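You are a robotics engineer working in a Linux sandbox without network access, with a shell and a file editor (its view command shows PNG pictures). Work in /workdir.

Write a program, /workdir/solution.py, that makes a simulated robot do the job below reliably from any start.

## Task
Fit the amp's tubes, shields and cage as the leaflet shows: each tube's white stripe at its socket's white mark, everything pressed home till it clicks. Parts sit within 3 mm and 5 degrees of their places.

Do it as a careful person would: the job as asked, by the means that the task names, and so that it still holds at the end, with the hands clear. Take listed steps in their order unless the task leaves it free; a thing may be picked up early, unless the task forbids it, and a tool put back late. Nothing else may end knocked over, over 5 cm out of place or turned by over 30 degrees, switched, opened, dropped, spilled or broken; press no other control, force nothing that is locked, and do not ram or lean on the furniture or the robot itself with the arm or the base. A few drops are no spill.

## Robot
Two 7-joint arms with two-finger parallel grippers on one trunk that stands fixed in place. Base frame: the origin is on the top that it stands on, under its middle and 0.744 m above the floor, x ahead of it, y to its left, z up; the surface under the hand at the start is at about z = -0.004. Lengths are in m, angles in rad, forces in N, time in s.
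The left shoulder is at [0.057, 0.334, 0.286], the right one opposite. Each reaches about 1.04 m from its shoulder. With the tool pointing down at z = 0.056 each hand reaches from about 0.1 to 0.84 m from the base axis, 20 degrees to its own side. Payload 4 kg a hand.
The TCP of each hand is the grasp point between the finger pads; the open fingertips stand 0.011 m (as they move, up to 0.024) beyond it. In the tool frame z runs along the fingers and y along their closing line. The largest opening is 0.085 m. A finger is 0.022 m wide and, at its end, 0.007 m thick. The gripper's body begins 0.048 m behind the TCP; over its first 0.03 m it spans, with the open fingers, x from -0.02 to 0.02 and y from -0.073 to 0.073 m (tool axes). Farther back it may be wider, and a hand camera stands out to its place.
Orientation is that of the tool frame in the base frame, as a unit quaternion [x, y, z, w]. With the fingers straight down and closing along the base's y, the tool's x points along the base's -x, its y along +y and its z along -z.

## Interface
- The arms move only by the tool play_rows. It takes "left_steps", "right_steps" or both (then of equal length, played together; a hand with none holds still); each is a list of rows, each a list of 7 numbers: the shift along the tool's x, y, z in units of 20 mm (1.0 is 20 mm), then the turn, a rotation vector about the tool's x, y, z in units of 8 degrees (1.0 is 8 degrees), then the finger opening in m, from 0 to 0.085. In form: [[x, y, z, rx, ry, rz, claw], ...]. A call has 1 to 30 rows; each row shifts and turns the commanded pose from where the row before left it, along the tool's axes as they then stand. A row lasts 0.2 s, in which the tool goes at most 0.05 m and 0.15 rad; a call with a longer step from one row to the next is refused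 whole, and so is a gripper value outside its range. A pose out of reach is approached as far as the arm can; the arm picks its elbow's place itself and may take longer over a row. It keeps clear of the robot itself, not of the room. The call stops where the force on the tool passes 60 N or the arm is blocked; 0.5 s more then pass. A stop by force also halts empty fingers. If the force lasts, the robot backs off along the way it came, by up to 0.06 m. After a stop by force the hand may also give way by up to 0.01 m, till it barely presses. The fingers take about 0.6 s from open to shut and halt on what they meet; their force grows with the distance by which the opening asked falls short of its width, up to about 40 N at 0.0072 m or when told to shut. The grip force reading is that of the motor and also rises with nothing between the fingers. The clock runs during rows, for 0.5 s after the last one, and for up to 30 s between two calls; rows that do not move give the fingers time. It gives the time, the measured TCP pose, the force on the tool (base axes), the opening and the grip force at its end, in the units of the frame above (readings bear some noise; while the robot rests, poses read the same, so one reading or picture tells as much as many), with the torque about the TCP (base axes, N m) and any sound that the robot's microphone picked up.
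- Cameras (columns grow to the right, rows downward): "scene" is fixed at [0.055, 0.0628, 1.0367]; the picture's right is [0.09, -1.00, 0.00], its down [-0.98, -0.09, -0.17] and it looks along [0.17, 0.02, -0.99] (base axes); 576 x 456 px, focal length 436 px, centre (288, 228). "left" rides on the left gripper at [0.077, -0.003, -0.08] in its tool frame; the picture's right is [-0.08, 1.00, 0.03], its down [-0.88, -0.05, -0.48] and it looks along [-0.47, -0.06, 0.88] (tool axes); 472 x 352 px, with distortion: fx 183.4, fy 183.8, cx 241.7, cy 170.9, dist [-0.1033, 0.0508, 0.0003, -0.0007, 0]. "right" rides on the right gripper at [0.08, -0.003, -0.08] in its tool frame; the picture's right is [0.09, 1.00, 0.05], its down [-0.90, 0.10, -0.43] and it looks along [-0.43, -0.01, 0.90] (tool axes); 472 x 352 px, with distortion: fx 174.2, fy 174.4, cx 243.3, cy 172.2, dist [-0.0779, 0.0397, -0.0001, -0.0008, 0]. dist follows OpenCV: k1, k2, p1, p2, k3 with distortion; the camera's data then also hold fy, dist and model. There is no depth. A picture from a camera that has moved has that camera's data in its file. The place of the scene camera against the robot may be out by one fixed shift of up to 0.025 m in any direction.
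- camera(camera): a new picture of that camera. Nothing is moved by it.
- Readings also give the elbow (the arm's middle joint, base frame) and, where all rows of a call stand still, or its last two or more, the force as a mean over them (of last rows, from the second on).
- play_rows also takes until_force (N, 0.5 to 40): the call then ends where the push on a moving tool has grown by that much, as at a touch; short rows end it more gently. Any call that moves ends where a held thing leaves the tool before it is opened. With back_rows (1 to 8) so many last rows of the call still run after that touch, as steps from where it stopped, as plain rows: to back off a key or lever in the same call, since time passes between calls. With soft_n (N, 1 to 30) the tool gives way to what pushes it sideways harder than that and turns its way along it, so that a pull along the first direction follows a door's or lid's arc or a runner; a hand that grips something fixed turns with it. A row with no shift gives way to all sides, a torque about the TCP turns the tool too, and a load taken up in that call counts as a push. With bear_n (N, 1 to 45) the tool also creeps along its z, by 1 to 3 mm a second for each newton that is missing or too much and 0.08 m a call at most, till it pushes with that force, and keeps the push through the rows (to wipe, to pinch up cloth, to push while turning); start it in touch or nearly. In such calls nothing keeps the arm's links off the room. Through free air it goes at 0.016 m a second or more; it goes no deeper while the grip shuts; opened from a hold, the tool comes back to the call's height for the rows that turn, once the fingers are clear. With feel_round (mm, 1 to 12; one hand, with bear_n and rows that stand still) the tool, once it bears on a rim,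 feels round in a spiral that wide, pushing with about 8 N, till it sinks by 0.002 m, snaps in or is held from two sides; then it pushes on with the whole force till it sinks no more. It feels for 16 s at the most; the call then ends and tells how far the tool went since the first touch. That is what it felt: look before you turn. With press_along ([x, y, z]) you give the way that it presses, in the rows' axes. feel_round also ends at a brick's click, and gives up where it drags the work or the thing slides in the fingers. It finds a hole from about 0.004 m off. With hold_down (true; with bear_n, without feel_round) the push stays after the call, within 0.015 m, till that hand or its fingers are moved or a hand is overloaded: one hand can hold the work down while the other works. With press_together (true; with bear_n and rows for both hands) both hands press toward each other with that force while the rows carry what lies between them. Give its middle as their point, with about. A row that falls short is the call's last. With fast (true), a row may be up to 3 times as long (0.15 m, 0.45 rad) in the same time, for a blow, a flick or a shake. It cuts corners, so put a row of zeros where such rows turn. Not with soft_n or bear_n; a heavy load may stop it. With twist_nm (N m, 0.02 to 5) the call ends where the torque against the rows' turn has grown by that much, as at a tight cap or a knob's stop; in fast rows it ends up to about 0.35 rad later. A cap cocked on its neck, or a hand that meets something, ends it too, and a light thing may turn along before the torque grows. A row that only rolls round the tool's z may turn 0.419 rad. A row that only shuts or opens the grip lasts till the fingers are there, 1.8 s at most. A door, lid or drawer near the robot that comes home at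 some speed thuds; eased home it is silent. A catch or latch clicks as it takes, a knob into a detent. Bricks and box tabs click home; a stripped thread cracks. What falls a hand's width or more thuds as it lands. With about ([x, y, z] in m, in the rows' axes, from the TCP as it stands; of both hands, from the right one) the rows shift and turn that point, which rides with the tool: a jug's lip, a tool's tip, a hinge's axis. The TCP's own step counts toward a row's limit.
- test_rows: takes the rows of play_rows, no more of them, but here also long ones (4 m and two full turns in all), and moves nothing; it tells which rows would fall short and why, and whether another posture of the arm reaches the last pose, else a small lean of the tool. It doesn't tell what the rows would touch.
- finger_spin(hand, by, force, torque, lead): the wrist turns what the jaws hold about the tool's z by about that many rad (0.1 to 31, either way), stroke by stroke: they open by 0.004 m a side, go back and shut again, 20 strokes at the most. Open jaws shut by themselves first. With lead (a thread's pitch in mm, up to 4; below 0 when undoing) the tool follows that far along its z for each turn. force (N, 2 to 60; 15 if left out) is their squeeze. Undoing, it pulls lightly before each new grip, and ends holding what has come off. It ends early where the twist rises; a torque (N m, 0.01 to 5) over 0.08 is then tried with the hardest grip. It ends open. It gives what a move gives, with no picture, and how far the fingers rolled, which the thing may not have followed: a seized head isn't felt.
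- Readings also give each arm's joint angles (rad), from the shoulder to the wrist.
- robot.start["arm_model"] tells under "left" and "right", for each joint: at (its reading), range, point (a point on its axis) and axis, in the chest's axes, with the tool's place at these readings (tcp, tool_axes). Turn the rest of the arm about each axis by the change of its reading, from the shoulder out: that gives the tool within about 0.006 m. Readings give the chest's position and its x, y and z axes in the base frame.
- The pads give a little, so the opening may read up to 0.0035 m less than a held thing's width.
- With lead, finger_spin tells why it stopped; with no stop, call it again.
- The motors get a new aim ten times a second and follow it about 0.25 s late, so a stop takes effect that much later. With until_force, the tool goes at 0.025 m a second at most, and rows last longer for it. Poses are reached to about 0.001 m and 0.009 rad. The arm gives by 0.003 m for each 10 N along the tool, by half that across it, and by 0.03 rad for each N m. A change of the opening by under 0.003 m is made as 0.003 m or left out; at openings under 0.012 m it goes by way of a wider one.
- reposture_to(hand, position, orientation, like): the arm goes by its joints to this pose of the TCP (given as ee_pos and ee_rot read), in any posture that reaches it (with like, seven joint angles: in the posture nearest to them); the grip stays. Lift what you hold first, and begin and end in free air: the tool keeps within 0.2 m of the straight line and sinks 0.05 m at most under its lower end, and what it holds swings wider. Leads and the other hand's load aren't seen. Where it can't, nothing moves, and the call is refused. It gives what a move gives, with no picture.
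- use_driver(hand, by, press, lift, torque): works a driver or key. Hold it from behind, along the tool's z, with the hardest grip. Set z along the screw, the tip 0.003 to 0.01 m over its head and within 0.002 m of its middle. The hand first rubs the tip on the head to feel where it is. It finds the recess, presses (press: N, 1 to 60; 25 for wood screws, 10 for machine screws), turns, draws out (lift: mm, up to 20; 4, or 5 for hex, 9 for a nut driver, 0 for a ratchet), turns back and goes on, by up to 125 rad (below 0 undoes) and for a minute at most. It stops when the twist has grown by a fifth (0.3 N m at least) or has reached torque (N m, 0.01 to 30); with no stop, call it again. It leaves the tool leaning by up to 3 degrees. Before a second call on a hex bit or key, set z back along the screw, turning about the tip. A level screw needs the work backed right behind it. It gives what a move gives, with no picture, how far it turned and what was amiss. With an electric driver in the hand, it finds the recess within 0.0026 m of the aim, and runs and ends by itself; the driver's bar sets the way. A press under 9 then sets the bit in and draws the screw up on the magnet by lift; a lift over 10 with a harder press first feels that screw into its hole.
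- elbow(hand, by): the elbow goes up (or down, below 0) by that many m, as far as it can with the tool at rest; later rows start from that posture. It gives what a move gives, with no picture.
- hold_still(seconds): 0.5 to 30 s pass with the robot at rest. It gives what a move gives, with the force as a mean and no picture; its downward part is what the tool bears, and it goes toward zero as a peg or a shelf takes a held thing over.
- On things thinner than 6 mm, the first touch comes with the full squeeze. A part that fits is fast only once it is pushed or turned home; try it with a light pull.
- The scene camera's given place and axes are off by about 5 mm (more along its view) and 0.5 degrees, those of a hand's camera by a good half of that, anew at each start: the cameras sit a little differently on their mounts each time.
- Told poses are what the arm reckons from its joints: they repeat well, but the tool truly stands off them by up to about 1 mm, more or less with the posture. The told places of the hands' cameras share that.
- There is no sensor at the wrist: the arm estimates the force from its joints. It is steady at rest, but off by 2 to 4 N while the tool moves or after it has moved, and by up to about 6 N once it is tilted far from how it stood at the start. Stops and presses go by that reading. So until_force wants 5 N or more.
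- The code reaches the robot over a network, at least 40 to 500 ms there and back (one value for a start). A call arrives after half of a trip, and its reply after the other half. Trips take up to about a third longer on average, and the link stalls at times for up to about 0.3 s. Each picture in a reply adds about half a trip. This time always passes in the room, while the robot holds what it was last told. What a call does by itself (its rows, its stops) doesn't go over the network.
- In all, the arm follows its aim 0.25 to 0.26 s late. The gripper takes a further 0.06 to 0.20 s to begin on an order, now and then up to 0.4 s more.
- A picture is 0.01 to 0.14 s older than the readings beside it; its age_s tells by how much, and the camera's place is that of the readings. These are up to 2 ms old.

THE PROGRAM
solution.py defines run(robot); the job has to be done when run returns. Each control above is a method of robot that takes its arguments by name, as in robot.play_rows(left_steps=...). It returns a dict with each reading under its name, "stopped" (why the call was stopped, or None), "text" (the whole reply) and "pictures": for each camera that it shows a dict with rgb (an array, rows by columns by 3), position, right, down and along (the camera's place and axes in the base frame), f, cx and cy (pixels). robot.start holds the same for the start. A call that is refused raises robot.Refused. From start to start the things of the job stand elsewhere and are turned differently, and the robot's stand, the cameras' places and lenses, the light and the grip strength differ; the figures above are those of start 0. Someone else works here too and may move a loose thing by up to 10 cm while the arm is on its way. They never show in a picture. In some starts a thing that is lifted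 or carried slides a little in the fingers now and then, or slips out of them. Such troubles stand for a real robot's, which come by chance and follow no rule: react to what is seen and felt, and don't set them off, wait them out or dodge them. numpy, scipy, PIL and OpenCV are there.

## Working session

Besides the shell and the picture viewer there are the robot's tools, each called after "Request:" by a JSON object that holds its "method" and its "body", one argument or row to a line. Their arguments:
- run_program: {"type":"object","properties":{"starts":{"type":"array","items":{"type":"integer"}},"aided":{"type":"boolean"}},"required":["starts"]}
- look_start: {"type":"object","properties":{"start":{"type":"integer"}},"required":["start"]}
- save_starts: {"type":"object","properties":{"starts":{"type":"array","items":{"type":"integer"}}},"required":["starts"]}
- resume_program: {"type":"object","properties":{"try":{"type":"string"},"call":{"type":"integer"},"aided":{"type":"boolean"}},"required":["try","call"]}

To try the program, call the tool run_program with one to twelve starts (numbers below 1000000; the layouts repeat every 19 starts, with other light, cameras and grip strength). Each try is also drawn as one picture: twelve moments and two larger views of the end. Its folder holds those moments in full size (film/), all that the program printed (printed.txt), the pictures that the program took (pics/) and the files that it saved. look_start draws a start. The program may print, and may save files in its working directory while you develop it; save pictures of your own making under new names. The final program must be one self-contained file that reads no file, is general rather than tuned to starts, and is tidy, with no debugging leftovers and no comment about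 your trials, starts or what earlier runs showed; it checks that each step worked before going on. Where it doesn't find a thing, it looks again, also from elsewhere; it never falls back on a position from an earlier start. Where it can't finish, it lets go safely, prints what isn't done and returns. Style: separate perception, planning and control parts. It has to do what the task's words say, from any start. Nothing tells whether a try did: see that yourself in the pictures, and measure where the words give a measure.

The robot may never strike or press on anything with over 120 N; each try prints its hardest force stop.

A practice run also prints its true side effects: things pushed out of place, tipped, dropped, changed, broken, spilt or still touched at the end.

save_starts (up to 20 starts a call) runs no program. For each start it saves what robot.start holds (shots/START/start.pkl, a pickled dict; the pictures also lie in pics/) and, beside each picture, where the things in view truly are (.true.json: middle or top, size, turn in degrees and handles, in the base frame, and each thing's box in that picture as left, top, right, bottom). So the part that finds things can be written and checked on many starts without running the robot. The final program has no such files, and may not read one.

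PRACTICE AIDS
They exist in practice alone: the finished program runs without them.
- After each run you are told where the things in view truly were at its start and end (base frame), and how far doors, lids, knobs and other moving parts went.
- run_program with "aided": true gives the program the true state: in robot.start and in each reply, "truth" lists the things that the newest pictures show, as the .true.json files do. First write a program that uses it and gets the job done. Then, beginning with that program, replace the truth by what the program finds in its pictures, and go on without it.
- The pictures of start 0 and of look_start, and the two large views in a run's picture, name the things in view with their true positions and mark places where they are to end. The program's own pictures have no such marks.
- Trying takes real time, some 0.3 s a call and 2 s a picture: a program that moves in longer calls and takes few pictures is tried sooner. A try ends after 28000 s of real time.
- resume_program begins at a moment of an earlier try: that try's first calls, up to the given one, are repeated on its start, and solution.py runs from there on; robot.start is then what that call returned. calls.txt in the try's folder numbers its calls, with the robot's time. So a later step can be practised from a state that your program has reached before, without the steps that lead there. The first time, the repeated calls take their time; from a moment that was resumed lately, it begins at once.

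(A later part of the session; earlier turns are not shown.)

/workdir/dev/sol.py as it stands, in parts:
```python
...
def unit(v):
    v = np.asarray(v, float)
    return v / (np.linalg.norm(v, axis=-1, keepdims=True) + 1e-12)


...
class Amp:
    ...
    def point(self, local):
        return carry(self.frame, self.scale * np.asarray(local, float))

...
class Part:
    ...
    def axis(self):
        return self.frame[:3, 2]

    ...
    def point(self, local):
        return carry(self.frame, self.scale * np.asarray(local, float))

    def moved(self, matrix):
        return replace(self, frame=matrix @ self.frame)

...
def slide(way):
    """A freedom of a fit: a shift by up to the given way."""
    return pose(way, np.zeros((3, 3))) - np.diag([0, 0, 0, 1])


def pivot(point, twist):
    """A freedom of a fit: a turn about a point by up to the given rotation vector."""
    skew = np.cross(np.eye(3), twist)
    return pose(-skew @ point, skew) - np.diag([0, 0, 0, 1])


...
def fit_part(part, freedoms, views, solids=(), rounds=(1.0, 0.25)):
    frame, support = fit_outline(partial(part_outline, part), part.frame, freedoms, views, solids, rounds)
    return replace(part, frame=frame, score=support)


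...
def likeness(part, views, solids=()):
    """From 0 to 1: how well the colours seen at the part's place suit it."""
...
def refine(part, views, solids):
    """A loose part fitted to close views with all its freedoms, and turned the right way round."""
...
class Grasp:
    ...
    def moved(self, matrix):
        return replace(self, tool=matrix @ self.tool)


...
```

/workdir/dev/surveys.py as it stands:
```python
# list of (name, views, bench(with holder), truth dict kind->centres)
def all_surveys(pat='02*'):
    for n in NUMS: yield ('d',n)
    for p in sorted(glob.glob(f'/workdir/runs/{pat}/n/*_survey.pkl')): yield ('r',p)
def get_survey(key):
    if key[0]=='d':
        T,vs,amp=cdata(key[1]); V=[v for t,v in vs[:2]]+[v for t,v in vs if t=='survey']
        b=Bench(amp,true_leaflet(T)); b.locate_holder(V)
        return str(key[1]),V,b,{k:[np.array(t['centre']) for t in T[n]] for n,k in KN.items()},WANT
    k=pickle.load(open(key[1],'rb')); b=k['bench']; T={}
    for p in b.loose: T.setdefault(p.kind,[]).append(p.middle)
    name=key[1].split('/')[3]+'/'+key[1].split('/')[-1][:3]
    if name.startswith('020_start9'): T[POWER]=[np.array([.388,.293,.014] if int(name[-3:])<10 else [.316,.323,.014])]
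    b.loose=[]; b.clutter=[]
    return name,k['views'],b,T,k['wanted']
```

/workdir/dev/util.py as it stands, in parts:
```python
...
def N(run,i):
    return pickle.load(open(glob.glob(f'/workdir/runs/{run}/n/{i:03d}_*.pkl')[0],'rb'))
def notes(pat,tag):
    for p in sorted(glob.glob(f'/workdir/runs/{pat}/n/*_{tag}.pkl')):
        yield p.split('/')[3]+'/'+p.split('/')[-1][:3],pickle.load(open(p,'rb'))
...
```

View /workdir/v/a.png

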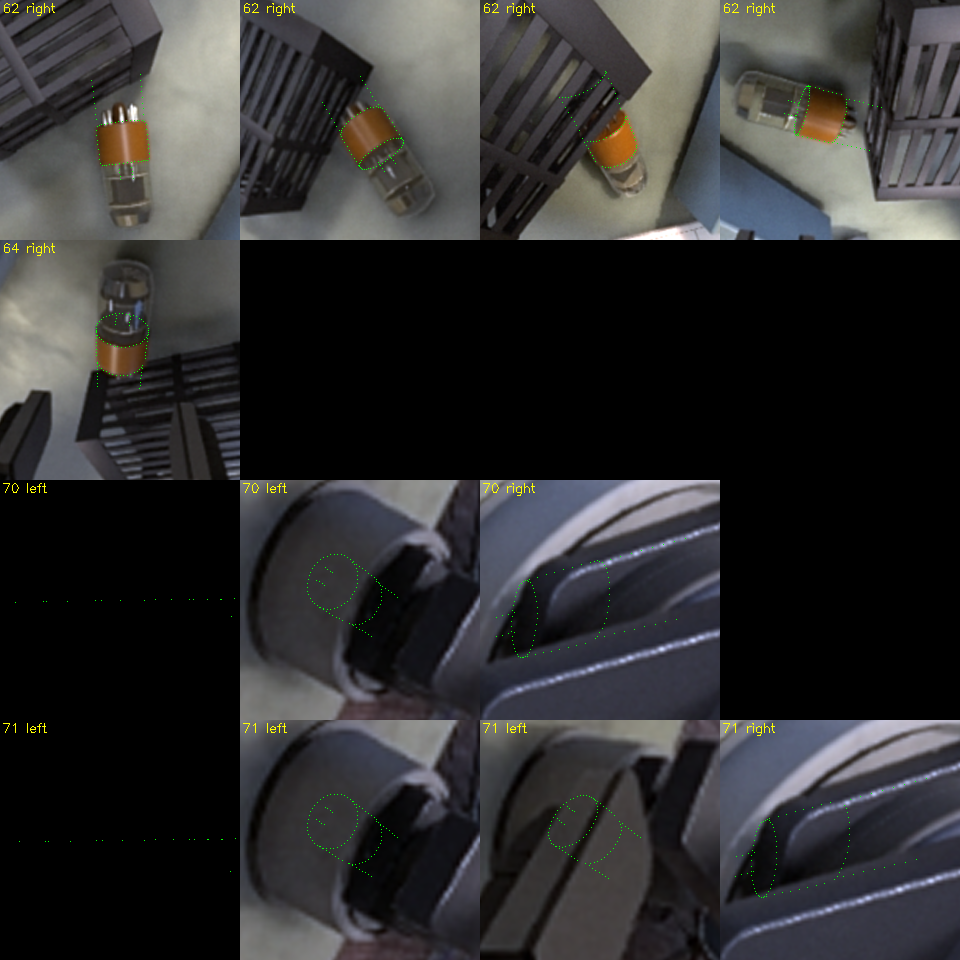

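```bash
cd /workdir && cat src/e_parts.py src/cc_edges.py
```

```text
# ======================================================================================
# Perception: the parts
# ======================================================================================

PLAIN_BASE = (-45, -20, 20, 45), (0.0155, 0.027, 0.03)
HOLDER_GLOW = np.array([1.15, 0.88, 0.58])


def ramp(value, zero, one):
    return np.clip((value - zero) / (one - zero), 0, 1)


def hues(tone, floor=0.02):
    """Red over green and green over blue, as logarithms."""
    logs = np.log(tone + floor)
    return logs[..., 0] - logs[..., 1], logs[..., 1] - logs[..., 2]


def greyness(tone):
    return ramp(np.hypot(*hues(tone, 0.4)), 0.28, 0.14)


def colour_match(kind, tone):
    """From 0 to 1: how well colours suit a tube's base, a shield or the cage."""
    level, (red, yellow) = tone.mean(-1), hues(tone)
    if kind is PREAMP:
        return (ramp(red, 0.15, 0.32) * ramp(red, 0.95, 0.7) * ramp(yellow, 0, 0.15)
                * ramp(level, 2.0, 1.5) * ramp(level, 0.25, 0.45))
    if kind is RECTIFIER:
        return ramp(red, 0.55, 0.8) * ramp(tone[..., 0], 0.3, 0.5)
    if kind is SHIELD:
        return greyness(tone) * ramp(level, 0.25, 0.45)
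    return greyness(tone) * (ramp(level, 0.85, 0.5) if kind is POWER else ramp(level, 0.7, 0.4))


def part_outline(part, eye):
    kind, scale = part.kind, part.scale
    if kind is CAGE:
        return box_outline(eye, *part.corners)
    if kind is SHIELD:
        return drum_outline(eye, 0, part.length, part.radius)
    from_above = unit(eye)[2] > 0.5
    return scale * np.vstack([
        drum_outline(eye / scale, 0.002, PINS - 0.002, 0.0037, rims=(False, False))[:2 * (unit(eye)[2] < 0.3)],
        drum_outline(eye / scale, PINS, BASE_TOP, kind.radius, lids=(True, False)),
        drum_outline(eye / scale, BASE_TOP + 0.003, kind.length - 0.012, kind.top_radius,
                     rims=(False, from_above), lids=(False, False)),
        dome_outline(eye / scale, kind.length - 0.01, kind.length + 0.0005, kind.top_radius)[:99 * part.is_standing]])


def fit_part(part, freedoms, views, solids=(), rounds=(1.0, 0.25)):
    frame, support = fit_outline(partial(part_outline, part), part.frame, freedoms, views, solids, rounds)
    return replace(part, frame=frame, score=support)


def near_side(part, view, radius, angles, heights):
    """Points on a cylinder round the part's axis, at angles from the side that faces the camera."""
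    eye = carry(inverse(part.frame), view.eye)
    places = grid(np.arctan2(eye[1], eye[0]) + np.radians(angles), heights)
    return part.point(radius * heading(places[:, 0]) + places[:, 1:] * EZ)


def sheen(shield, view, solids):
    """How much the light changes round a shield; flat things show none. None if it isn't seen."""
    points = near_side(shield, view, SHIELD.radius, range(-40, 41, 10), np.linspace(0.012, 0.065, 6)).reshape(9, 6, 3)
    seen = view.sees(points, solids).all(0)
    if seen.sum() < 3:
        return None
    light = np.median(sample(view.tone, view.project(points[:, seen])).mean(-1), axis=1)
    return ramp(np.median(np.abs(np.diff(np.log(light + 0.1)))), 0.005, 0.09)


def lettering(tube, view, solids):
    """How much a tube's label stands out from its base. None if it isn't seen."""
    label = view.colours(near_side(tube, view, tube.kind.radius, range(-50, 51, 10), (0.02, 0.022)), solids)
    plain = view.colours(near_side(tube, view, tube.kind.radius, *PLAIN_BASE), solids)
    if len(label) <= 8 or len(plain) <= 4:
        return None
    return ramp(np.percentile(label[:, 2], 70) / np.median(plain[:, 2]), 0.9, 1.5)


def likeness(part, views, solids=()):
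    """From 0 to 1: how well the colours seen at the part's place suit it."""
    kind, body, dimness, marks = part.kind, [[0.0]], [[1.0]], []
    is_lying = abs(part.axis[2]) < 0.5
    light = HOLDER_GLOW if kind is POWER and part.is_standing else 1
    for view in views:
        if kind is CAGE:
            points = part.point(grid([0], np.linspace(-0.05, 0.05, 7), np.linspace(0.005, 0.1, 7)))
        elif abs(unit(view.eye - part.middle) @ part.axis) > 0.94:
            continue
        elif kind is SHIELD:
            points = near_side(part, view, kind.radius, (-62, 62), np.linspace(0.01, 0.067, 6))
            around = view.colours(near_side(part, view, 0.034, (-90, 90), np.linspace(-0.02, 0.1, 8)), solids)
            if len(around):
                dimness.append(ramp(view.colours(points, solids).mean(-1) / np.median(around), 1.6, 1.15) ** 2)
        else:
            points = near_side(part, view, kind.radius, *PLAIN_BASE)
            inner = near_side(part, view, 0.004, (-50, 0, 50), np.linspace(0.045, kind.length - 0.008, 5))
            tone = view.colours(inner, solids)
            dimness.append(greyness(tone) * ramp(tone.mean(-1), 1.15, 0.8) ** is_lying)
        body.append(colour_match(kind, view.colours(points, solids) / light))
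        if is_lying and kind is not CAGE:
            marks.append((lettering if kind.is_tube else sheen)(part, view, solids))
    marked = np.median([mark for mark in marks if mark is not None] or [0.4 if marks else 1.0])
    return float(np.concatenate(body).mean() * np.concatenate(dimness).mean() * marked)


def top_evidence(part, views, solids=()):
    """Above zero if a shield's or the cage's top is where its frame has it, below if at its foot.

    A shield's lid has a dark hole in its middle. The cage's plain cross bar lies nearer to its top.
    """
    def lid_contrast(trial, view, eye):
        ring, hole = (trial.point(circle(EZ * SHIELD.length, radius).reshape(-1, 3)) for radius in (0.0115, 0.002))
        if unit(eye - EZ * trial.length)[2] > 0.3 and view.sees(ring, solids).all():
            return np.log(np.percentile(view.colours(ring).mean(-1), 15) / np.median(view.colours(hole))) - 0.1

    def bar_plainness(trial, view, eye):
        bar = trial.point(grid([np.sign(eye[0]) * CAGE.radius], np.linspace(-0.05, 0.05, 100),
                               CAGE_BAR + np.linspace(-0.0012, 0.0012, 5)))
        if abs(unit(eye - EZ * trial.length / 2)[0]) > 0.45 and view.sees(bar, solids).all():
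            along = np.log(view.colours(bar).reshape(100, -1).mean(1))
            return np.log(0.04 / (np.std(along - ndimage.gaussian_filter1d(along, 5)) + 0.005))

    def evidence(trial):
        cue = lid_contrast if part.kind is SHIELD else bar_plainness
        found = [cue(trial, view, carry(inverse(trial.frame), view.eye)) for view in views]
        return np.mean([value for value in found if value is not None] or [0.0])

    DEBUG["ends"] = evidence(part), evidence(part.flipped())  # DEV
    return evidence(part) - evidence(part.flipped())


def resting(kind, amp, place, axes):
    """A part with the given axes that rests with its anchor over a place."""
    part = Part(kind, amp.scale, pose(axes=axes))
    height = np.abs(axes[2]) @ np.diff(part.corners, axis=0)[0] / 2
    return part.moved(pose(np.append(place[:2], amp.floor(place) + height) - part.point(EZ * kind.anchor)))


def lying_poses(kind, amp, place):
    sides = (EZ,) if kind is not CAGE else (EZ, None)
    return [resting(kind, amp, place, axes_from(axis, np.cross(axis, EZ) if side is None else side))
            for axis in heading(angles_to(360 if kind.is_tube else 180, 20)) for side in sides]


def staggered(parts, first):
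    """Each part at three places along its axis."""
    return [part.moved(pose(way * part.axis)) for way in first + 0.005 * np.arange(3) for part in parts]


def standing_poses(kind, amp, place):
    return [resting(kind, amp, place, turn(EZ * angle))
            for angle in angles_to(180 if kind is CAGE else 1, 20)]


def nearest_views(views, point, solids, count):
    seeing = [view for view in views if view.sees(point[None], solids)[0]]
    return sorted(seeing, key=lambda view: np.linalg.norm(view.eye - point) / view.focal[0])[:count]


def best_fit(guesses, views, solids, way):
    """The guess that fits edges and colours best, once each has settled on the bench."""
    def settle(part, share):
        is_lying = abs(part.axis[2]) < 0.5
        freedoms = on_bench(part.point(EZ * part.kind.anchor), way, 0.2)
        if is_lying and part.kind.is_tube:
            freedoms[:2] = slide(0.0025 * part.axis), slide(way * np.cross(part.axis, EZ))
        part = fit_part(part, freedoms[:2 + (is_lying or part.kind is CAGE)], views, solids, (share,))
        return replace(part, score=part.score * np.sqrt(likeness(part, views, solids)))

    if guesses[0].kind.is_tube and max(likeness(part, views, solids) for part in guesses[::3]) < 0.05:
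        return replace(guesses[0], score=0.0)
    return settle(max((settle(part, 1.0) for part in guesses), key=lambda part: part.score), 0.4)


def refine(part, views, solids):
    """A loose part fitted to close views with all its freedoms, and turned the right way round."""
    guesses, anchor = [part], part.point(EZ * part.kind.anchor)
    if abs(part.axis[2]) < 0.9 or part.kind is CAGE:
        angles = angles_to(360, 20) if part.kind.is_tube else angles_to(180, 15)
        guesses = [part.moved(expm(pivot(anchor, EZ * angle))) for angle in angles]
        guesses = staggered(guesses, -0.005) if part.kind.is_tube else guesses
    part = best_fit(guesses, views, solids, 0.006 if part.kind.is_tube else 0.012)
    tilts = [pivot(anchor, 0.05 * part.frame[:3, i]) for i in range(3 if part.kind is CAGE else 2)]
    part = fit_part(part, [slide(0.002 * way) for way in (EX, EY, EZ)] + tilts * int(abs(part.axis[2]) < 0.9), views, solids)
    part.score *= np.sqrt(likeness(part, views, solids))
    return part if part.kind.is_tube or top_evidence(part, views, solids) > 0 else part.flipped()
# ======================================================================================
# Perception: fitting outlines to the edges in pictures
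# ======================================================================================

def cut(curve, count):
    """A curve over 0..1 as short pieces of four points each."""
    return curve(((np.arange(count * 4) + 0.5) / (count * 4))[:, None]).reshape(count, 4, 3)


def straight(start, end, size=0.01):
    start, end = np.asarray(start, float), np.asarray(end, float)
    return cut(lambda share: start + share * (end - start), max(1, round(np.linalg.norm(end - start) / size)))


def circle(centre, radius, size=0.008):
    return cut(lambda share: centre + radius * heading(2 * np.pi * share[:, 0]), max(6, round(6.3 * radius / size)))


def drum_outline(eye, low, high, radius, rims=(True, True), lids=(True, True)):
    """The edges of a cylinder along z that show from the eye. A lid is an end that nothing covers."""
    facing, side = np.arctan2(eye[1], eye[0]), np.hypot(eye[0], eye[1])
    pieces = [np.empty((0, 4, 3))]
    if side > 1.5 * radius:
        for sign in (-1, 1):
            flank = radius * heading(facing + sign * np.arccos(radius / side))
            pieces.append(straight(flank + low * EZ, flank + high * EZ))
    for height, outward, has_rim, is_lid in zip((low, high), (-1, 1), rims, lids):
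        if has_rim:
            arcs = circle(height * EZ, radius)
            in_front = (arcs[..., :2] @ eye[:2]).min(1) > radius ** 2
            pieces.append(arcs[in_front | (is_lid and outward * unit(eye - height * EZ)[2] > 0.1)])
    return np.vstack(pieces)


def dome_outline(eye, low, high, radius):
    """The silhouette of half an ellipsoid that rises along z from one height to another."""
    size = np.array([radius, radius, high - low])
    toward = (eye - low * EZ) / size
    near = min(1 / np.linalg.norm(toward), 0.9)
    arcs = circle(EZ * near, np.sqrt(1 - near ** 2), 0.006 / radius) @ axes_from(toward, EX).T
    return low * EZ + size * arcs[arcs[..., 2].mean(1) > 0]


def box_outline(eye, low, high, size=0.012):
    corners = np.array([low, high], float)
    pieces = []
    for along in range(3):
        a, b = (along + 1) % 3, (along + 2) % 3
        for i, j in np.ndindex(2, 2):
            if (2 * i - 1) * (eye[a] - corners[i, a]) > 0 or (2 * j - 1) * (eye[b] - corners[j, b]) > 0:
                ends = corners.copy()
                ends[:, a], ends[:, b] = corners[i, a], corners[j, b]
                pieces.append(straight(*ends, size))
    return np.vstack(pieces)


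def slide(way):
    """A freedom of a fit: a shift by up to the given way."""
    return pose(way, np.zeros((3, 3))) - np.diag([0, 0, 0, 1])


def pivot(point, twist):
    """A freedom of a fit: a turn about a point by up to the given rotation vector."""
    skew = np.cross(np.eye(3), twist)
    return pose(-skew @ point, skew) - np.diag([0, 0, 0, 1])


def on_bench(point, way, angle):
    return [slide(EX * way), slide(EY * way), pivot(point, EZ * angle)]


class EdgeSearch:
    """The edges that lie across an outline in several views, and how the freedoms shift the outline."""

    STEP = 0.5

    def __init__(self, outline, frame, freedoms, views, solids):
        found, whole = [], 1e-9
        for view in views:
            pieces = carry(frame, outline(carry(inverse(frame), view.eye)))
            pixels = view.project(pieces)
            lengths = np.linalg.norm(pixels[:, 0] - pixels[:, -1], axis=1)
            seen = view.sees(pieces, solids).all(1) & (lengths > 1)
            whole += np.minimum(lengths / 5, 1).sum()
            if seen.any():
                middles, pixels = pieces[seen].mean(1), pixels[seen]
                normals = unit(np.gradient(pixels, axis=1)[..., ::-1] * [1, -1])
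                moved = view.project(np.array([middles] + [middles + 0.01 * carry(f, middles) for f in freedoms]))
                slopes = ((moved[1:] - moved[0]) * normals.mean(1)).sum(-1).T / 0.01
                if any(view.drift for view in views):
                    slopes = np.hstack([slopes, view.drift * normals.mean(1)])
                found.append((view, pixels, normals, slopes, np.minimum(lengths[seen] / 5, 1)))
        self.count = sum(len(f[1]) for f in found)
        if not self.count:
            return
        self.slopes, self.weights = np.vstack([f[3] for f in found]), np.concatenate([f[4] for f in found])
        self.in_sight = self.weights.sum() / whole
        reach = min(int(np.linalg.norm(self.slopes, axis=1).max() * 1.2) + 5, 50)
        self.offsets = np.arange(-reach, reach + 0.1, self.STEP)
        colours = np.vstack([sample(view.tone, pixels[:, :, None] + normals[:, :, None] * self.offsets[:, None]).mean(1)
                             for view, pixels, normals, _, _ in found])
        rise = np.sqrt((np.gradient(colours, self.STEP, axis=1) ** 2).mean(-1))
        before, after = np.roll(rise, 1, axis=1), np.roll(rise, -1, axis=1)
        contrast = (rise / (colours.mean(-1) + 0.15)) ** 2
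        self.strength = contrast / (contrast + 0.045 ** 2) * (rise >= before) * (rise > after)
        self.places = self.offsets + self.STEP * summit(before, rise, after)

    def spread(self, sigma):
        taps = np.arange(-int(6 * sigma), int(6 * sigma) + 1) * self.STEP
        spread = np.exp(ndimage.grey_dilation(np.log(self.strength + 1e-6), mode="nearest",
                                              structure=-0.5 * (taps[None] / sigma) ** 2))
        spread[:, [0, -1]] = 0
        return np.float32(spread)

    def support(self, trials, sigma):
        """For each row of values the share of the outline that lies on edges."""
        columns = np.clip(np.float32(trials @ self.slopes.T - self.offsets[0]) / self.STEP, 0, len(self.offsets) - 1)
        rows = np.tile(np.arange(self.count, dtype=np.float32), (len(trials), 1))
        return cv2.remap(self.spread(sigma), columns, rows, cv2.INTER_LINEAR) @ self.weights / self.weights.sum()

    def merit(self, values):
        """The support beyond what the pictures' edges give by chance."""
        chance = self.spread(0.7).mean(1) @ self.weights / self.weights.sum()
        return float((self.support(values[None], 0.7)[0] - chance) / (1 - chance)) * min(1, self.in_sight / 0.5)

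    def best(self):
        """The values with the most support: a random search that narrows, then least squares."""
        random, count = np.random.default_rng(0), self.slopes.shape[1]
        span = np.median(np.linalg.norm(self.slopes, axis=1))
        trials = np.vstack([np.zeros(count), random.uniform(-1, 1, (60 * count ** 2, count))])
        for scatter in (0.15, 0.06, 0.025):
            kept = trials[np.argsort(-self.support(trials, max(0.7, scatter * span * 0.6)))[:12]]
            trials = np.vstack([kept, kept.repeat(8 * count, 0) + random.normal(0, scatter, (96 * count, count))])
        values, every = kept[0], np.arange(self.count)
        for sigma in (1.0, 1.0, 0.8, 0.8, 0.7, 0.7):
            pull = self.strength * np.exp(-0.5 * ((self.places - (self.slopes @ values)[:, None]) / sigma) ** 2)
            nearest = pull.argmax(1)
            weighted = self.slopes.T * (pull[every, nearest] * self.weights)
            values = np.linalg.solve(weighted @ self.slopes + 2 * np.eye(count), weighted @ self.places[every, nearest])
        return values


def fit_outline(outline, frame, freedoms, views, solids=(), rounds=(1.0, 0.25)):
    """The pose near `frame` at which the outline lies best on the pictures' edges, and its support.

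    Views that may have drifted are brought into line with it.
    """
    support = 0.0
    for share in rounds:
        search = EdgeSearch(outline, frame, np.multiply(freedoms, share), views, solids)
        if search.count < 8:
            return frame, 0.0
        values = search.best()
        frame = expm(np.tensordot(values[:len(freedoms)] * share, freedoms, 1)) @ frame
        support = search.merit(values)
        for view in views:
            view.centre = view.centre + view.drift * values[-2:]
    return frame, support
```

```bash
cd /workdir && cat src/f_bench.py; cat dev/t_ex.py
```

```text
# ======================================================================================
# Perception: what lies on the bench
# ======================================================================================

GLIMPSED, FOUND = 0.11, 0.16


class Map:
    """A plan of part of the bench at one height, each spot taken from the views most above it.

    It holds each spot's colour, and how busy the pictures are there.
    """

    STEP = 0.002

    def __init__(self, views, centre, reach, solids):
        self.sheet = sheet_at(pose(centre), reach, self.STEP)
        total = np.zeros(self.sheet.shape, np.float32)
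        weight, rises = np.zeros((2, *self.sheet.shape[:2]), np.float32)
        for view in views:
            steep = unit(view.eye - self.sheet)[..., 2]
            near = steep > 0.7
            tone, seen = view.plan_view(self.sheet[near], solids)
            share = seen * steep[near] ** 12 / (view.eye[2] - centre[2]) ** 4
            light = np.full(near.shape, np.nan)
            light[near] = np.where(seen, np.log(tone.mean(-1) + 0.15), np.nan)
            rises[near] += np.nan_to_num(np.hypot(*np.gradient(light))[near]) * share
            total[near] += tone * share[:, None]
            weight[near] += share
        self.seen = weight > 0
        self.tone = np.where(self.seen[..., None], total / np.maximum(weight, 1e-9)[..., None], np.float32(1))
        self.busy = rises / np.maximum(weight, 1e-9)

    def outside(self, solids, margin):
        free = self.seen.copy()
        for solid in solids:
            free[free] = solid.distance(self.sheet[free]) > margin
        return free

    @staticmethod
    def vivid(tone):
        logs = np.log(tone + 0.15)
        return logs + 1.5 * (logs - logs.mean(-1, keepdims=True))

    def matches(self, patches, scale, angles, free, count):
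        """The places and headings at which the plan correlates best with a sketch made of patches."""
        logs = self.vivid(self.tone) * free[..., None]
        powers = np.dstack([free, logs.mean(-1), (logs ** 2).mean(-1)]).astype(np.float32)
        local = sheet_at(pose(), scale * np.hypot(max(np.abs(patches[0][:2])), patches[0][2]) + 0.002, self.STEP)
        scores = []
        for angle in angles:
            along, across, _ = np.moveaxis(local @ turn(EZ * angle) / scale, -1, 0)
            sketch, window = np.full(local.shape, patches[0][3]), None
            for start, end, half, tone in patches:
                inside = np.minimum(np.minimum(along - start, end - along), half - np.abs(across))
                cover = ramp(inside, -self.STEP, self.STEP)
                window = np.float32(cover / cover.sum()) if window is None else window
                sketch += cover[..., None] * (tone - sketch)
            sketch = self.vivid(sketch)
            sketch -= (sketch.mean(-1) * window).sum()
            share, mean, square = np.moveaxis(correlate(powers, window), -1, 0)
            mean /= np.maximum(share, 0.1)
            product = sum(correlate(logs[..., i], sketch[..., i] * window) for i in range(3)) / 3
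            product -= mean * correlate(powers[..., 0], sketch.mean(-1) * window)
            variance = np.maximum(square - share * mean ** 2, 0) + 0.01
            scores.append(product / np.sqrt(variance * ((sketch ** 2).mean(-1) * window).sum()) * (share > 0.55))
        turned = np.argmax(scores, axis=0)
        cells = peaks(np.max(scores, axis=0), 5, 0.25)[:count]
        DEBUG["ncc"] = np.max(scores, axis=0)[tuple(cells.T)]  # DEV
        return [(self.sheet[tuple(cell)], angles[turned[tuple(cell)]]) for cell in cells]


def sketch_of(kind):
    """How a lying part looks from above: patches (from, to, half width, tone) about its anchor."""
    top, side = kind.length, max(kind.radius, kind.half_width)
    if kind.is_tube:
        base = np.array(kind.base_tone)
        patches = [(-0.005, top + 0.008, side + 0.007, 0.8), (0, PINS, 0.003, base), (PINS, BASE_TOP, side, base),
                   (*LABEL, side - 0.003, base + 0.1), (PINS, BASE_TOP, 0.005, base + 0.55),
                   (BASE_TOP, top, kind.top_radius, 0.58), (BASE_TOP, 0.041, 0.005, 0.85)]
    elif kind is SHIELD:
        patches = [(-0.012, top + 0.012, side + 0.008, 0.85), (0, top, side, 1.0), (0, top, 0.009, 2.0)]
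    else:
        patches = [(-0.03, top + 0.03, side + 0.03, 0.85), (-0.005, top + 0.005, side + 0.005, 0.4)]
    return [(start - kind.anchor, end - kind.anchor, half, tone) for start, end, half, tone in patches]


SHIELD_TOP_SKETCH = [(-0.026, 0.026, 0.026, 0.9), (-0.015, 0.015, 0.015, 1.6), (-0.006, 0.006, 0.006, 0.4)]
HOLDER_SKETCH = [(-0.135, 0.135, 0.045, 0.85), (-0.12, 0.12, 0.03, 0.4), (-0.119, 0.119, 0.0245, (1.35, 1.0, 0.7))]
HOLDER_SKETCH += [(x - 0.009, x + 0.009, 0.009, 0.4) for x, _, _ in HOLDER_HOLES]


def find_clutter(plan, bench_height, known):
    """Boxes round whatever stands out from the bench top and is none of the known solids."""
    free = plan.outside(known, 0.003)
    logs = np.log(plan.tone + 0.15)
    filled = np.where(free[..., None], logs, blur(logs * free[..., None], 12) / (blur(free, 12)[..., None] + 1e-6))
    ground = cv2.medianBlur(np.uint8(np.clip(filled * 80 + 140, 0, 255)), 45) / 80 - 1.75
    odd = filled - ground
    level = odd.mean(-1)
    glint = cv2.dilate(np.uint8((blur(level, 1) - blur(level, 3) > 0.17) & plan.outside(known, 0.008)), disc(5))
    mask = np.uint8(((np.ptp(odd, axis=-1) > 0.2) | (level > 0.3) | (glint > 0)) & free)
    mask = ndimage.binary_fill_holes(cv2.morphologyEx(mask, cv2.MORPH_CLOSE, disc(2))) & free
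    labels, count = ndimage.label(cv2.morphologyEx(np.uint8(mask), cv2.MORPH_OPEN, disc(3)))
    solids = []
    for label in range(1, count + 1):
        centre, size, angle = cv2.minAreaRect(np.float32(plan.sheet[labels == label][:, :2]))
        is_small = max(size) < 0.036
        half = np.full(2, 0.013) if is_small else np.array(size) / 2 + 0.001
        solids.append(block(pose((*centre, bench_height)) @ spin(np.radians(angle)),
                            (*-half, 0), (*half, 0.017 if is_small else 0.032), is_small))
    return solids


def find_leaflet(views, amp):
    """The leaflet that leans behind the amp, as a solid."""
    def outline(_):
        corners = PAGE_WIDTH / 2 * np.outer([1, -1, -1, 1, 1], EY) + PAGE_HEIGHT * np.outer([0, 0, 1, 1, 0], EZ)
        return np.vstack([straight(a, b, 0.025) for a, b in zip(corners, corners[1:])])

    def fit(frame, rounds):
        foot = frame[:3, 3]
        grow = 0.06 * (pose(-foot) - np.diag([0, 0, 0, 1]))
        return fit_outline(outline, frame, on_bench(foot, 0.022, 0.09) + [grow, slide(EZ * 0.008)],
                           views, amp.solids()[:2], rounds)

    views = nearest_views(views, amp.point([0.2, 0, 0.12]), (), 6)
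    guesses = [amp.frame @ pose((0.12 * amp.scale + x, y, 0)) @ spin(angle) @ pose(axes=turn(EY * PAGE_LEAN))
               for x, y, angle in grid((0.025, 0.065), np.arange(-0.16, 0.17, 0.04), (-0.16, 0, 0.16))]
    fits = sorted((fit(guess, (1.0,)) for guess in guesses), key=lambda f: -f[1])
    frame, support = max((fit(frame, (0.6, 0.3, 0.1)) for frame, _ in fits[:4]), key=lambda f: f[1])
    size = np.linalg.norm(frame[:3, 0])
    DEBUG["leaflet"] = support  # DEV
    if support < 0.3:
        return None
    return block(pose(frame[:3, 3], frame[:3, :3] / size), (-0.002, -size * PAGE_WIDTH / 2 - 0.002, 0),
                 (0.16, size * PAGE_WIDTH / 2 + 0.002, size * PAGE_HEIGHT + 0.005))


def find_holder(plan, views, amp, solids):
    """The pose of the wooden tube holder, or None."""
    fits = [fit_holder(pose((*place[:2], amp.bench)) @ spin(angle), nearest_views(views, place, solids, 6), amp, solids, 0.02)
            for place, angle in plan.matches(HOLDER_SKETCH, amp.scale, angles_to(180, 6), plan.seen, 6)]
    frame, support = max(fits, key=lambda fit: fit[1], default=(None, 0))
    DEBUG["holder"] = DEBUG["ncc"][0], support  # DEV
    return frame if support > 0.3 else None


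def fit_holder(frame, views, amp, solids, way):
    return fit_outline(lambda eye: box_outline(eye, *amp.scale * HOLDER), frame,
                       on_bench(frame[:3, 3], way, 5 * way), views, solids, (1.0, 0.4, 0.15))


@dataclass
class Bench:
    """All that is known to stand and lie about, and the parts that a close look did not bear out."""
    amp: Amp
    leaflet: Solid
    holder: np.ndarray = None
    loose: list = field(default_factory=list)
    seated: list = field(default_factory=list)
    clutter: list = field(default_factory=list)
    mistaken: list = field(default_factory=list)

    def screens(self, without=None):
        """The solids that hide things from the cameras."""
        parts = [part.solid() for part in self.loose + self.seated if part is not without]
        return self.amp.solids()[:2] + [self.leaflet] + trunk_solids() + self.holder_solids()[:1] + parts

    def holder_solids(self):
        return [] if self.holder is None else [block(self.holder, *self.amp.scale * box) for box in (HOLDER, HOLDER_PAD)]

    def solids(self, without=None):
        parts = [part.solid() for part in self.loose + self.seated if part is not without]
        return self.amp.solids() + [self.leaflet] + trunk_solids() + self.holder_solids() + parts + self.clutter

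    def in_holder(self, part):
        return self.holder is not None and part.is_standing and self.holder_solids()[0].distance(part.frame[:3, 3]) < 0

    def move_holder(self, matrix):
        for part in filter(self.in_holder, self.loose):
            part.frame = matrix @ part.frame
        self.holder = matrix @ self.holder

    def with_holder_moved(self, matrix):
        bench = replace(self, loose=[copy(part) for part in self.loose])
        bench.move_holder(matrix)
        return bench

    def next_seat(self):
        """The part of the next step as it is to sit."""
        kind, place = STEPS[len(self.seated)]
        return Part(kind, self.amp.scale, pose(self.amp.point(place), self.amp.frame[:3, :3]))

    def wanted(self):
        return [kind for kind, _ in STEPS[len(self.seated):]]

    def headroom(self, part):
        """How far a part has to rise to be clear of its neighbours and of what it covers."""
        return max((covered.length + 0.03 for covered in self.covered_by(part)), default=0.07)

    def covered_by(self, cover):
        return [part for part in self.seated if part is not cover and cover.solid().distance(part.middle) < 0]

    def amp_outline(self, eye):
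        """The edges of the chassis, of the empty sockets and of the uncovered seated parts."""
        amp = self.amp
        pieces = [box_outline(eye, *amp.scale * CHASSIS, 0.025)]
        socket = amp.scale * np.array([PLATE[1, 2], SOCKET_TOP, SOCKET_RADIUS])
        for foot in amp.scale * np.outer(SOCKET_Y[len(self.seated):], EY):
            pieces.append(foot + drum_outline(eye - foot, *socket, rims=(False, True)))
        covered = [part for cover in self.seated if not cover.kind.is_tube for part in self.covered_by(cover)]
        for part in self.seated:
            if part not in covered:
                local = inverse(amp.frame) @ part.frame
                pieces.append(carry(local, part_outline(part, carry(inverse(local), eye))))
        return np.vstack(pieces)

    def fit_amp(self, views, way, solids=(), change=np.zeros(5)):
        guess = self.amp.nudged(change).frame
        return fit_outline(self.amp_outline, guess, on_bench(guess[:3, 3], way, 6 * way), views, solids, (1.0, 0.4, 0.15))

    def follow_amp(self, views):
        """Moves the amp with its parts to where the views show it, if it has shifted. Tells if they show it."""
        frame, support = self.fit_amp(views, 0.01)
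        if support < FOUND:
            shifts = np.linspace(-0.09, 0.09, 7)
            frame, support = max((self.fit_amp(views, 0.017, change=change)
                                  for change in grid(shifts, shifts, [0], (-0.2, 0, 0.2), [0])), key=lambda fit: fit[1])
        motion, ends = frame @ inverse(self.amp.frame), np.array([self.amp.socket(0), self.amp.socket(3)])
        DEBUG["amp"] = support, np.linalg.norm(carry(motion, ends) - ends, axis=1).max()  # DEV
        if support > FOUND and np.linalg.norm(carry(motion, ends) - ends, axis=1).max() > 0.0018:
            self.amp.frame = frame
            for part in self.seated:
                part.frame = motion @ part.frame
        return support > FOUND

    def has_room(self, part, slack):
        """Whether the part's axis keeps off the known solids."""
        axis = carry(part.frame, np.outer(np.linspace(0.25, 0.75, 4), EZ * part.length))
        return min(solid.distance(axis).min() for solid in self.screens()) > part.radius - slack

    def guesses(self, kind, plan, high_plan):
        """Groups of poses worth trying wherever the plans hint at a part, and how far off they may be."""
        amp, free = self.amp, plan.outside(self.screens() + self.holder_solids(), 0.002)
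        angles = angles_to(360 if kind.is_tube else 180, 15)
        for place, angle in plan.matches(sketch_of(kind), amp.scale, angles, free, 3 if kind is CAGE else 12):
            poses = lying_poses(kind, amp, place)
            if kind is CAGE:
                yield poses + standing_poses(kind, amp, place), 0.022
            elif kind is SHIELD:
                yield [part for part in poses if abs(part.axis @ heading(angle)) > 0.9], 0.009
            else:
                yield [part for part in poses if self.has_room(part, 0.009)], 0.004
        if kind.is_tube:
            for cell in peaks(blur(plan.busy * free, 3.5), 5, 0)[:10]:
                poses = staggered(lying_poses(kind, amp, plan.sheet[tuple(cell)]), -0.001)
                yield [part for part in poses if self.has_room(part, 0.012)], 0.007
        if kind is SHIELD:
            for place, _ in high_plan.matches(SHIELD_TOP_SKETCH, amp.scale, [0.0], high_plan.seen, 10):
                yield standing_poses(kind, amp, place), 0.006

    def guesses_on_amp(self, views):
        """The same for the part of the next step, if that has fallen onto the chassis or onto its seat."""
        seat = self.next_seat()
        plans = [self.plan(views, CHASSIS[1, 2] + height) for height in (0.016, SHIELD.length)]
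        for plan in plans:
            plan.seen &= self.amp.is_under(plan.sheet)
        yield from self.guesses(seat.kind, *plans)
        yield [seat.moved(pose(EZ * rise)) for rise in (0.003, 0.007, 0.011)], 0.006

    def fits(self, groups, views):
        screens = self.screens()
        for poses, way in groups:
            seeing = poses and nearest_views(views, poses[0].point(EZ * poses[0].kind.anchor), screens, 5)
            if len(seeing) > 1:
                yield best_fit(poses, seeing, screens, way)

    def admit(self, fits, wanted):
        """Takes the best of the fits for loose parts, and strikes them off the wanted list."""
        def rank(part):
            errors = [known for known in self.mistaken if known.kind is part.kind and known.solid().distance(part.middle) < 0]
            return -part.score * 0.5 ** len(errors)

        for part in sorted(fits, key=rank):
            DEBUG["found"].append(part)  # DEV
            is_on_seat = np.linalg.norm(part.middle - self.next_seat().middle) < 0.015
            has_room = self.has_room(part, 0.008) or part.kind.is_tube and self.in_holder(part) or is_on_seat
            is_new = all(known.solid().distance(part.middle) > 0.005 for known in self.loose)
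            if part.score > GLIMPSED and part.kind in wanted and has_room and is_new:
                wanted.remove(part.kind)
                self.loose.append(part)

    def plan(self, views, height):
        return Map(views, (0.33, 0, self.amp.bench + height * self.amp.scale), (0.39, 0.54), self.screens())

    def locate_holder(self, views):
        self.holder = None
        self.holder = find_holder(self.plan(views, 0.02), views, self.amp, self.screens())

    def survey(self, views, also_on_amp):
        """Finds the wanted parts and whatever else lies about."""
        wanted, self.loose, self.clutter = self.wanted(), [], []
        DEBUG["found"] = []  # DEV
        holes = [] if self.holder is None else [self.holder @ pose(hole) for hole in self.amp.scale * HOLDER_HOLES]
        in_holes = list(self.fits([([Part(kind, self.amp.scale, hole)], 0.004)
                                   for hole in holes for kind in set(wanted) if kind.is_tube], views))
        self.admit([tube for tube in in_holes if tube.score > FOUND], wanted)
        plan, high_plan = self.plan(views, 0.016), self.plan(views, SHIELD.length)
        for kind in (CAGE, RECTIFIER, PREAMP, POWER, SHIELD):
            if kind in wanted:
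                faint = [tube for tube in in_holes if tube.kind is kind]
                groups = list(self.guesses(kind, plan, high_plan))
                if also_on_amp and kind is self.next_seat().kind:
                    groups += self.guesses_on_amp(views)
                self.admit([*faint, *self.fits(groups, views)], wanted)
        DEBUG["plan"] = plan  # DEV
        self.clutter = find_clutter(self.plan(views, 0.015), self.amp.bench, self.solids())

    def refit_near(self, part, views):
        """Fits the holder and the loose parts next to a part anew, from its close views."""
        if self.holder is not None and self.holder_solids()[0].distance(part.middle) < 0.07:
            screens = self.amp.solids() + [loose.solid() for loose in self.loose]
            frame, support = fit_holder(self.holder, views, self.amp, screens, 0.006)
            self.holder = frame if support > 0.3 else self.holder
        for near in self.loose:
            if near is not part and near.solid().distance(part.middle) < 0.07:
                found = best_fit([near], views, self.screens(near), 0.005)
                near.frame = found.frame if found.score > FOUND else near.frame
exec(open('/workdir/dev/util.py').read()); exec(open('/workdir/dev/surveys.py').read())
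from multiprocessing import Pool
cv2.setNumThreads(1)
def one(n):
    name,V,b,T,W=get_survey(('d',n)); _,vs,_=cdata(n); b.survey(V,W); s=f'{n:2d}'
    for nm,k in KN.items():
        for i,c in enumerate(T[k]):
            P=[p for p in b.loose if p.kind is k and np.linalg.norm(p.middle-c)<.06]
            if not P: s+=f' {nm} MISSING'; continue
            p=min(P,key=lambda p:np.linalg.norm(p.middle-c)); f=refine(p,[v for g,v in vs if g==f'{nm}{i}'],b.screens(p))
            s+=f" {k.name[:3]}{'^'*int(abs(p.axis[2])>.9)} {p.score*100:.0f}>{f.score*100:.0f}({np.linalg.norm(f.middle-c)*1000:.0f})"
    return s
with Pool(2) as P:
    for s in P.imap(one,NUMS): print(s,flush=True)
```

```bash
cd /workdir && cat > /tmp/a.py <<'E'
exec(open('/workdir/dev/util.py').read())
k=N('025_start63',62); p=k['found']; V=k['views']; S=k['screens']
print('prior',k['part'].point(EZ*p.kind.anchor),k['part'].axis,'found',p.point(EZ*p.kind.anchor),p.axis,p.score)
q=p.moved(expm(pivot(p.point(EZ*p.kind.anchor),EZ*np.pi)))
for t in (p,q):
    f=fit_part(t,[slide(0.002*w) for w in (EX,EY,EZ)],V,S); print(f.score,likeness(f,V,S))
print(refine(p,V,S).axis,refine(p,V,S).score)
E
python3 /tmp/a.py; ls runs | sed 's/_start.*//' | sort | uniq -c | tr '\n' ' '; du -sh runs; df -h /workdir | tail -1
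```

```text
prior [ 0.4057 -0.2587  0.0147] [ 0.8074  0.5898 -0.0155] found [ 0.4031 -0.2574  0.0148] [-0.8053 -0.5929 -0.0022] 0.4942498200303649
0.5319901388089828 0.8794348223276136
0.5839264285183374 0.7383203483641201
[0.8079 0.5891 0.0153] 0.5054358166122179
      1 002       1 003       1 005       1 006       1 007       1 008       2 009      12 010       8 011       1 012       1 013       1 014       1 015       2 016       3 017       1 018       1 019       6 020      12 021       1 022      12 023       1 024      12 025 16G	runs
/dev/vda        252G   19G   63G  23% /
```

```bash
cd /workdir && cat > dev/t_dir.py <<'E'
exec(open('/workdir/dev/util.py').read())
# collects lying-tube examine cases with the true direction
out=[]
for name,k in notes('02[0-9]*','examine'):
    p=k['found']
    if not p.kind.is_tube or abs(p.axis[2])>.5 or 'truth' not in k: continue
    key=p.kind.name.split()[0]
    T=[t for t in k['truth'] if key in t['name']]
    if not T: continue
    a=p.point(EZ*p.kind.anchor); t=min(T,key=lambda t:np.linalg.norm(t['centre']-a))
    d=np.array(t['centre'])-a
    if np.linalg.norm(d)>.035 or abs(unit(d)@p.axis)<.9: print(name,'off',d,round(p.score,2)); continue
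    if d@p.axis<0: print(name,'FLIPPED'); p=p.moved(expm(pivot(a,EZ*np.pi)))
    for v in k['views']: v.__dict__.pop('tone',None); v.__dict__.pop('robot_range',None)
    out.append((name,p.kind.name,p.scale,p.frame,[v.__dict__ for v in k['views']],[(s.frame,s.half,s.is_round) for s in k['screens']]))
pickle.dump(out,open('/workdir/dev/dir.pkl','wb')); print(len(out))
E
python3 dev/t_dir.py
```

```text
021_start39/036 off [ 0.0473  0.0291 -0.0015] 0.12
021_start40/021 off [ 0.0479  0.013  -0.0005] 0.0
021_start44/005 off [-0.0134  0.0547  0.0002] 0.0
021_start51/006 off [ 0.0529 -0.0461  0.0004] 0.0
023_start67/080 off [-0.0184  0.0019  0.0008] 0.18
025_start50/084 off [ 0.033  -0.0268  0.0017] 0.03
025_start57/065 off [ 0.0637  0.0105 -0.0005] 0.0
025_start60/058 off [ 0.0313  0.0196 -0.0002] 0.06
025_start60/067 off [ 0.0382  0.0172 -0.0021] 0.03
025_start60/076 off [ 0.0358  0.0253 -0.002 ] 0.08
025_start60/081 FLIPPED
025_start60/086 off [0.0143 0.0314 0.0007] 0.03
025_start60/095 off [0.0091 0.0525 0.0006] 0.01
025_start60/099 FLIPPED
025_start60/104 off [0.0212 0.0254 0.0016] 0.05
025_start60/113 off [0.0401 0.0392 0.0219] 0.0
025_start63/062 FLIPPED
193
```

```bash
cd /workdir && for n in 65 60; do echo == $n; sed 's/TRUTH.*//' runs/025_start$n/log.txt | grep -v -e roll -e checkpoint -e refused -e ' hold ' -e lower -e ' reach' | cut -c1-170 | tail -42; done
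```

```text
== 65
294 c1186 t2436 cpu186 r2153 offer shield hand=right score=0.1223 shift=[ 0.0001  0.001  -0.0074] 
295 c1190 t2443 cpu186 r2161 offer shield hand=right score=0.2163 shift=[-0.0061  0.0016 -0.0068] 
297 c1195 t2452 cpu186 r2169 shut  hand=left width=0 expected=0.0346 force=[3.3 0.3 1.5]
298 c1197 t2455 cpu186 r2172 setback  text=the left hand did not get its grip
303 c1213 t2487 cpu186 r2206 offer shield hand=right score=0.1629 shift=[ 0.0014 -0.0012  0.0029] 
304 c1216 t2492 cpu187 r2212 offer shield hand=right score=0.164 shift=[-0.0021  0.0014  0.0013] 
306 c1222 t2499 cpu187 r2220 setback  text=the left hand did not get its grip
309 c1234 t2536 cpu187 r2261 offer shield hand=right score=0.2011 shift=[-0.0071 -0.0008 -0.0099] 
310 c1237 t2540 cpu187 r2266 offer shield hand=right score=0.1832 shift=[ 0.0083 -0.0002 -0.0107] 
312 c1242 t2548 cpu187 r2274 shut  hand=left width=0 expected=0.0346 force=[ 3.2  0.5 -0.2]
313 c1244 t2552 cpu187 r2277 setback  text=the left hand did not get its grip
315 c1258 t2581 cpu188 r2307 offer shield hand=right score=0.1543 shift=[-0.0086 -0.0011  0.0084] 
316 c1258 t2581 cpu188 r2307 setback  text=the left hand can't get at the top of the shield
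318 c1271 t2606 cpu189 r2333 offer shield hand=right score=0.1585 shift=[ 0.0045  0.0014 -0.0076] 
319 c1276 t2612 cpu189 r2340 offer shield hand=right score=0.1976 shift=[0.0013 0.001  0.0013] 
321 c1281 t2620 cpu189 r2348 shut  hand=left width=0 expected=0.0346 force=[ 2.1  1.8 -0.6]
322 c1283 t2624 cpu189 r2351 setback  text=the left hand did not get its grip
330 c1298 t2656 cpu189 r2384 offer shield hand=right score=0.1851 shift=[-0.0059 -0.0016  0.0013] 
331 c1301 t2659 cpu190 r2389 offer shield hand=right score=0.1782 shift=[ 0.0099  0.0002 -0.0068] 
333 c1306 t2668 cpu190 r2396 shut  hand=left width=0 expected=0.0346 force=[4.1 0.7 0.6]
334 c1308 t2671 cpu190 r2400 setback  text=the left hand did not get its grip
339 c1323 t2707 cpu190 r2434 offer shield hand=right score=0.1989 shift=[ 0.0124  0.0011 -0.0069] 
340 c1327 t2712 cpu190 r2439 offer shield hand=right score=0.1863 shift=[ 0.001  -0.0018  0.0056] 
342 c1332 t2720 cpu190 r2447 shut  hand=left width=0 expected=0.0346 force=[3.  2.2 2. ]
343 c1334 t2724 cpu190 r2450 setback  text=the left hand did not get its grip
345 c1349 t2761 cpu191 r2488 offer shield hand=right score=0.1621 shift=[ 0.0004 -0.0024 -0.0037] 
346 c1353 t2766 cpu191 r2493 offer shield hand=right score=0.2278 shift=[ 0.0075 -0.0014 -0.0075] 
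348 c1359 t2776 cpu191 r2502 setback  text=the left hand did not get its grip
350 c1364 t2786 cpu193 r2516 setback  text=the hands find no place to meet
352 c1367 t2791 cpu195 r2526 setback  text=the hands find no place to meet
354 c1370 t2796 cpu197 r2537 setback  text=the hands find no place to meet
356 c1373 t2801 cpu199 r2546 setback  text=the hands find no place to meet
358 c1376 t2806 cpu201 r2552 setback  text=the hands find no place to meet
360 c1379 t2811 cpu203 r2558 setback  text=the hands find no place to meet
362 c1382 t2816 cpu205 r2564 setback  text=the hands find no place to meet
364 c1385 t2821 cpu206 r2570 setback  text=the hands find no place to meet
366 c1387 t2824 cpu208 r2576 setback  text=there is no room to put the shield down
368 c1389 t2828 cpu210 r2582 setback  text=there is no room to put the shield down
370 c1391 t2832 cpu212 r2587 setback  text=there is no room to put the shield down
372 c1393 t2836 cpu213 r2592 setback  text=there is no room to put the shield down
374 c1397 t2842 cpu213 r2597 event  call=reposture_to heard=thud stopped=stopped (right hand): the held thing left the tool; the commanded pose is now the measured one L=
375 c1397 t2842 cpu213 r2597 setback  text=the right arm was stopped: stopped (right hand): the held thing left the tool; the commanded pose is now the measured one
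== 60
83 c827 t2130 cpu308 r1781 confirm preamp tube score=0.4839 like=0.7535 shift=[-0.0007 -0.0001  0.    ] 
84 c829 t2136 cpu308 r1785 touch  stopped=stopped in row 11 (left hand): the force on the tool changed by as much as was asked; the commanded pose now lies on the row's l
85 c832 t2141 cpu308 r1790 shove  what=preamp tube plan=[-0.0304 -0.0397  0.    ] stopped=None force=[-1.7  0.3 -0.3] went=[-0.0312 -0.0398 -0.0038]
86 c845 t2169 cpu309 r1808 examine preamp tube score=0.0278 shift=[-0.0185  0.0273 -0.0022] ends=None 
87 c845 t2169 cpu309 r1809 setback  text=the preamp tube is not where it was expected
89 c913 t2318 cpu344 r1933 survey  found=((rectifier 0.41 [0.3239 0.1762 0.0582]) (cage 0.54 [ 0.4012 -0.3806  0.024 ]) (preamp tube 0.21 [0.3778 0.012  0.0776]) (power t
90 c924 t2381 cpu345 r1967 examine preamp tube score=0.2773 shift=[-0.0011 -0.0013  0.0021] ends=None 
91 c924 t2381 cpu346 r1968 grasp preamp tube cost=3.469
92 c928 t2400 cpu346 r1979 confirm preamp tube score=0.628 like=0.2857 shift=[-0.0001 -0.0001  0.    ] 
93 c930 t2405 cpu346 r1982 touch  stopped=stopped in row 10 (left hand): the force on the tool changed by as much as was asked; the commanded pose now lies on the row's l
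94 c933 t2410 cpu346 r1987 shove  what=preamp tube plan=[-0.0238 -0.044   0.    ] stopped=None force=[ 1.1  3.2 -1. ] went=[-0.0252 -0.0439 -0.0035]
95 c946 t2445 cpu347 r2008 examine preamp tube score=0.00502 shift=[ 0.0039 -0.0024 -0.0019] ends=None 
96 c946 t2445 cpu347 r2009 setback  text=the preamp tube is not where it was expected
98 c1015 t2602 cpu386 r2146 survey  found=((rectifier 0.44 [0.3236 0.1766 0.0582]) (cage 0.57 [ 0.4013 -0.381   0.024 ]) (preamp tube 0.24 [0.3772 0.01   0.0776]) (power 
99 c1027 t2668 cpu387 r2184 examine preamp tube score=0.2982 shift=[ 0.0236 -0.0167  0.0022] ends=None 
100 c1027 t2668 cpu388 r2185 grasp preamp tube cost=3.335
101 c1032 t2689 cpu388 r2197 confirm preamp tube score=0.4578 like=0.4154 shift=[-0.      0.0011  0.    ] 
102 c1034 t2694 cpu388 r2201 touch  stopped=stopped in row 10 (right hand): the force on the tool changed by as much as was asked; the commanded pose now lies on the row'
103 c1037 t2700 cpu389 r2206 shove  what=preamp tube plan=[-0.0491 -0.0095  0.    ] stopped=None force=[ 0.7 -1.  -1.8] went=[-0.0492 -0.0109 -0.002 ]
104 c1047 t2723 cpu390 r2222 examine preamp tube score=0.04993 shift=[ 0.0067  0.0033 -0.0021] ends=None 
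105 c1047 t2723 cpu390 r2222 setback  text=the preamp tube is not where it was expected
107 c1108 t2846 cpu423 r2336 survey  found=((rectifier 0.4 [0.3237 0.1762 0.0582]) (cage 0.52 [ 0.4009 -0.381   0.024 ]) (preamp tube 0.23 [0.3665 0.017  0.0776]) (power 
108 c1120 t2906 cpu424 r2369 examine preamp tube score=0.3613 shift=[-0.0004  0.0002  0.002 ] ends=None 
109 c1120 t2906 cpu426 r2370 grasp preamp tube cost=3.734
110 c1124 t2924 cpu426 r2380 confirm preamp tube score=0.7253 like=0.6317 shift=[-0.      0.0004  0.    ] 
111 c1126 t2929 cpu426 r2383 touch  stopped=stopped in row 9 (left hand): the force on the tool changed by as much as was asked; the commanded pose now lies on the row's 
112 c1129 t2934 cpu426 r2389 shove  what=preamp tube plan=[-0.0498  0.004   0.    ] stopped=None force=[-1.   1.  -0.7] went=[-0.0508  0.0044 -0.0032]
113 c1140 t2962 cpu426 r2406 examine preamp tube score=0.0003655 shift=[ 0.0039 -0.0032  0.0006] ends=None 
114 c1140 t2962 cpu427 r2407 setback  text=the preamp tube is not where it was expected
116 c1207 t3113 cpu458 r2554 survey  found=((rectifier 0.39 [0.3235 0.1768 0.0582]) (cage 0.59 [ 0.4003 -0.3813  0.024 ]) (preamp tube 0.49 [0.0841 0.0822 0.0107]) (power
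117 c1218 t3175 cpu459 r2588 examine preamp tube score=0.507 shift=[-0.0005  0.0003  0.0001] ends=None 
118 c1218 t3175 cpu460 r2589 grasp preamp tube cost=1.939
119 c1223 t3194 cpu460 r2599 confirm preamp tube score=0.5558 like=0.907 shift=[-0.0003 -0.0002  0.    ] 
121 c1227 t3201 cpu460 r2604 shut  hand=left width=0.0316 expected=0.03064 force=[ 1.9  2.9 -1.2]
122 c1229 t3205 cpu464 r2610 setback  text=the hands find no place to meet
124 c1232 t3212 cpu468 r2623 setback  text=the hands find no place to meet
126 c1235 t3220 cpu472 r2637 setback  text=the hands find no place to meet
128 c1238 t3227 cpu476 r2651 setback  text=the hands find no place to meet
130 c1241 t3235 cpu479 r2661 setback  text=the hands find no place to meet
132 c1244 t3242 cpu483 r2671 setback  text=the hands find no place to meet
134 c1247 t3249 cpu486 r2682 setback  text=the hands find no place to meet
136 c1249 t3255 cpu487 r2688 putdown  hand=left at=[0.23   0.27   0.0107]
```

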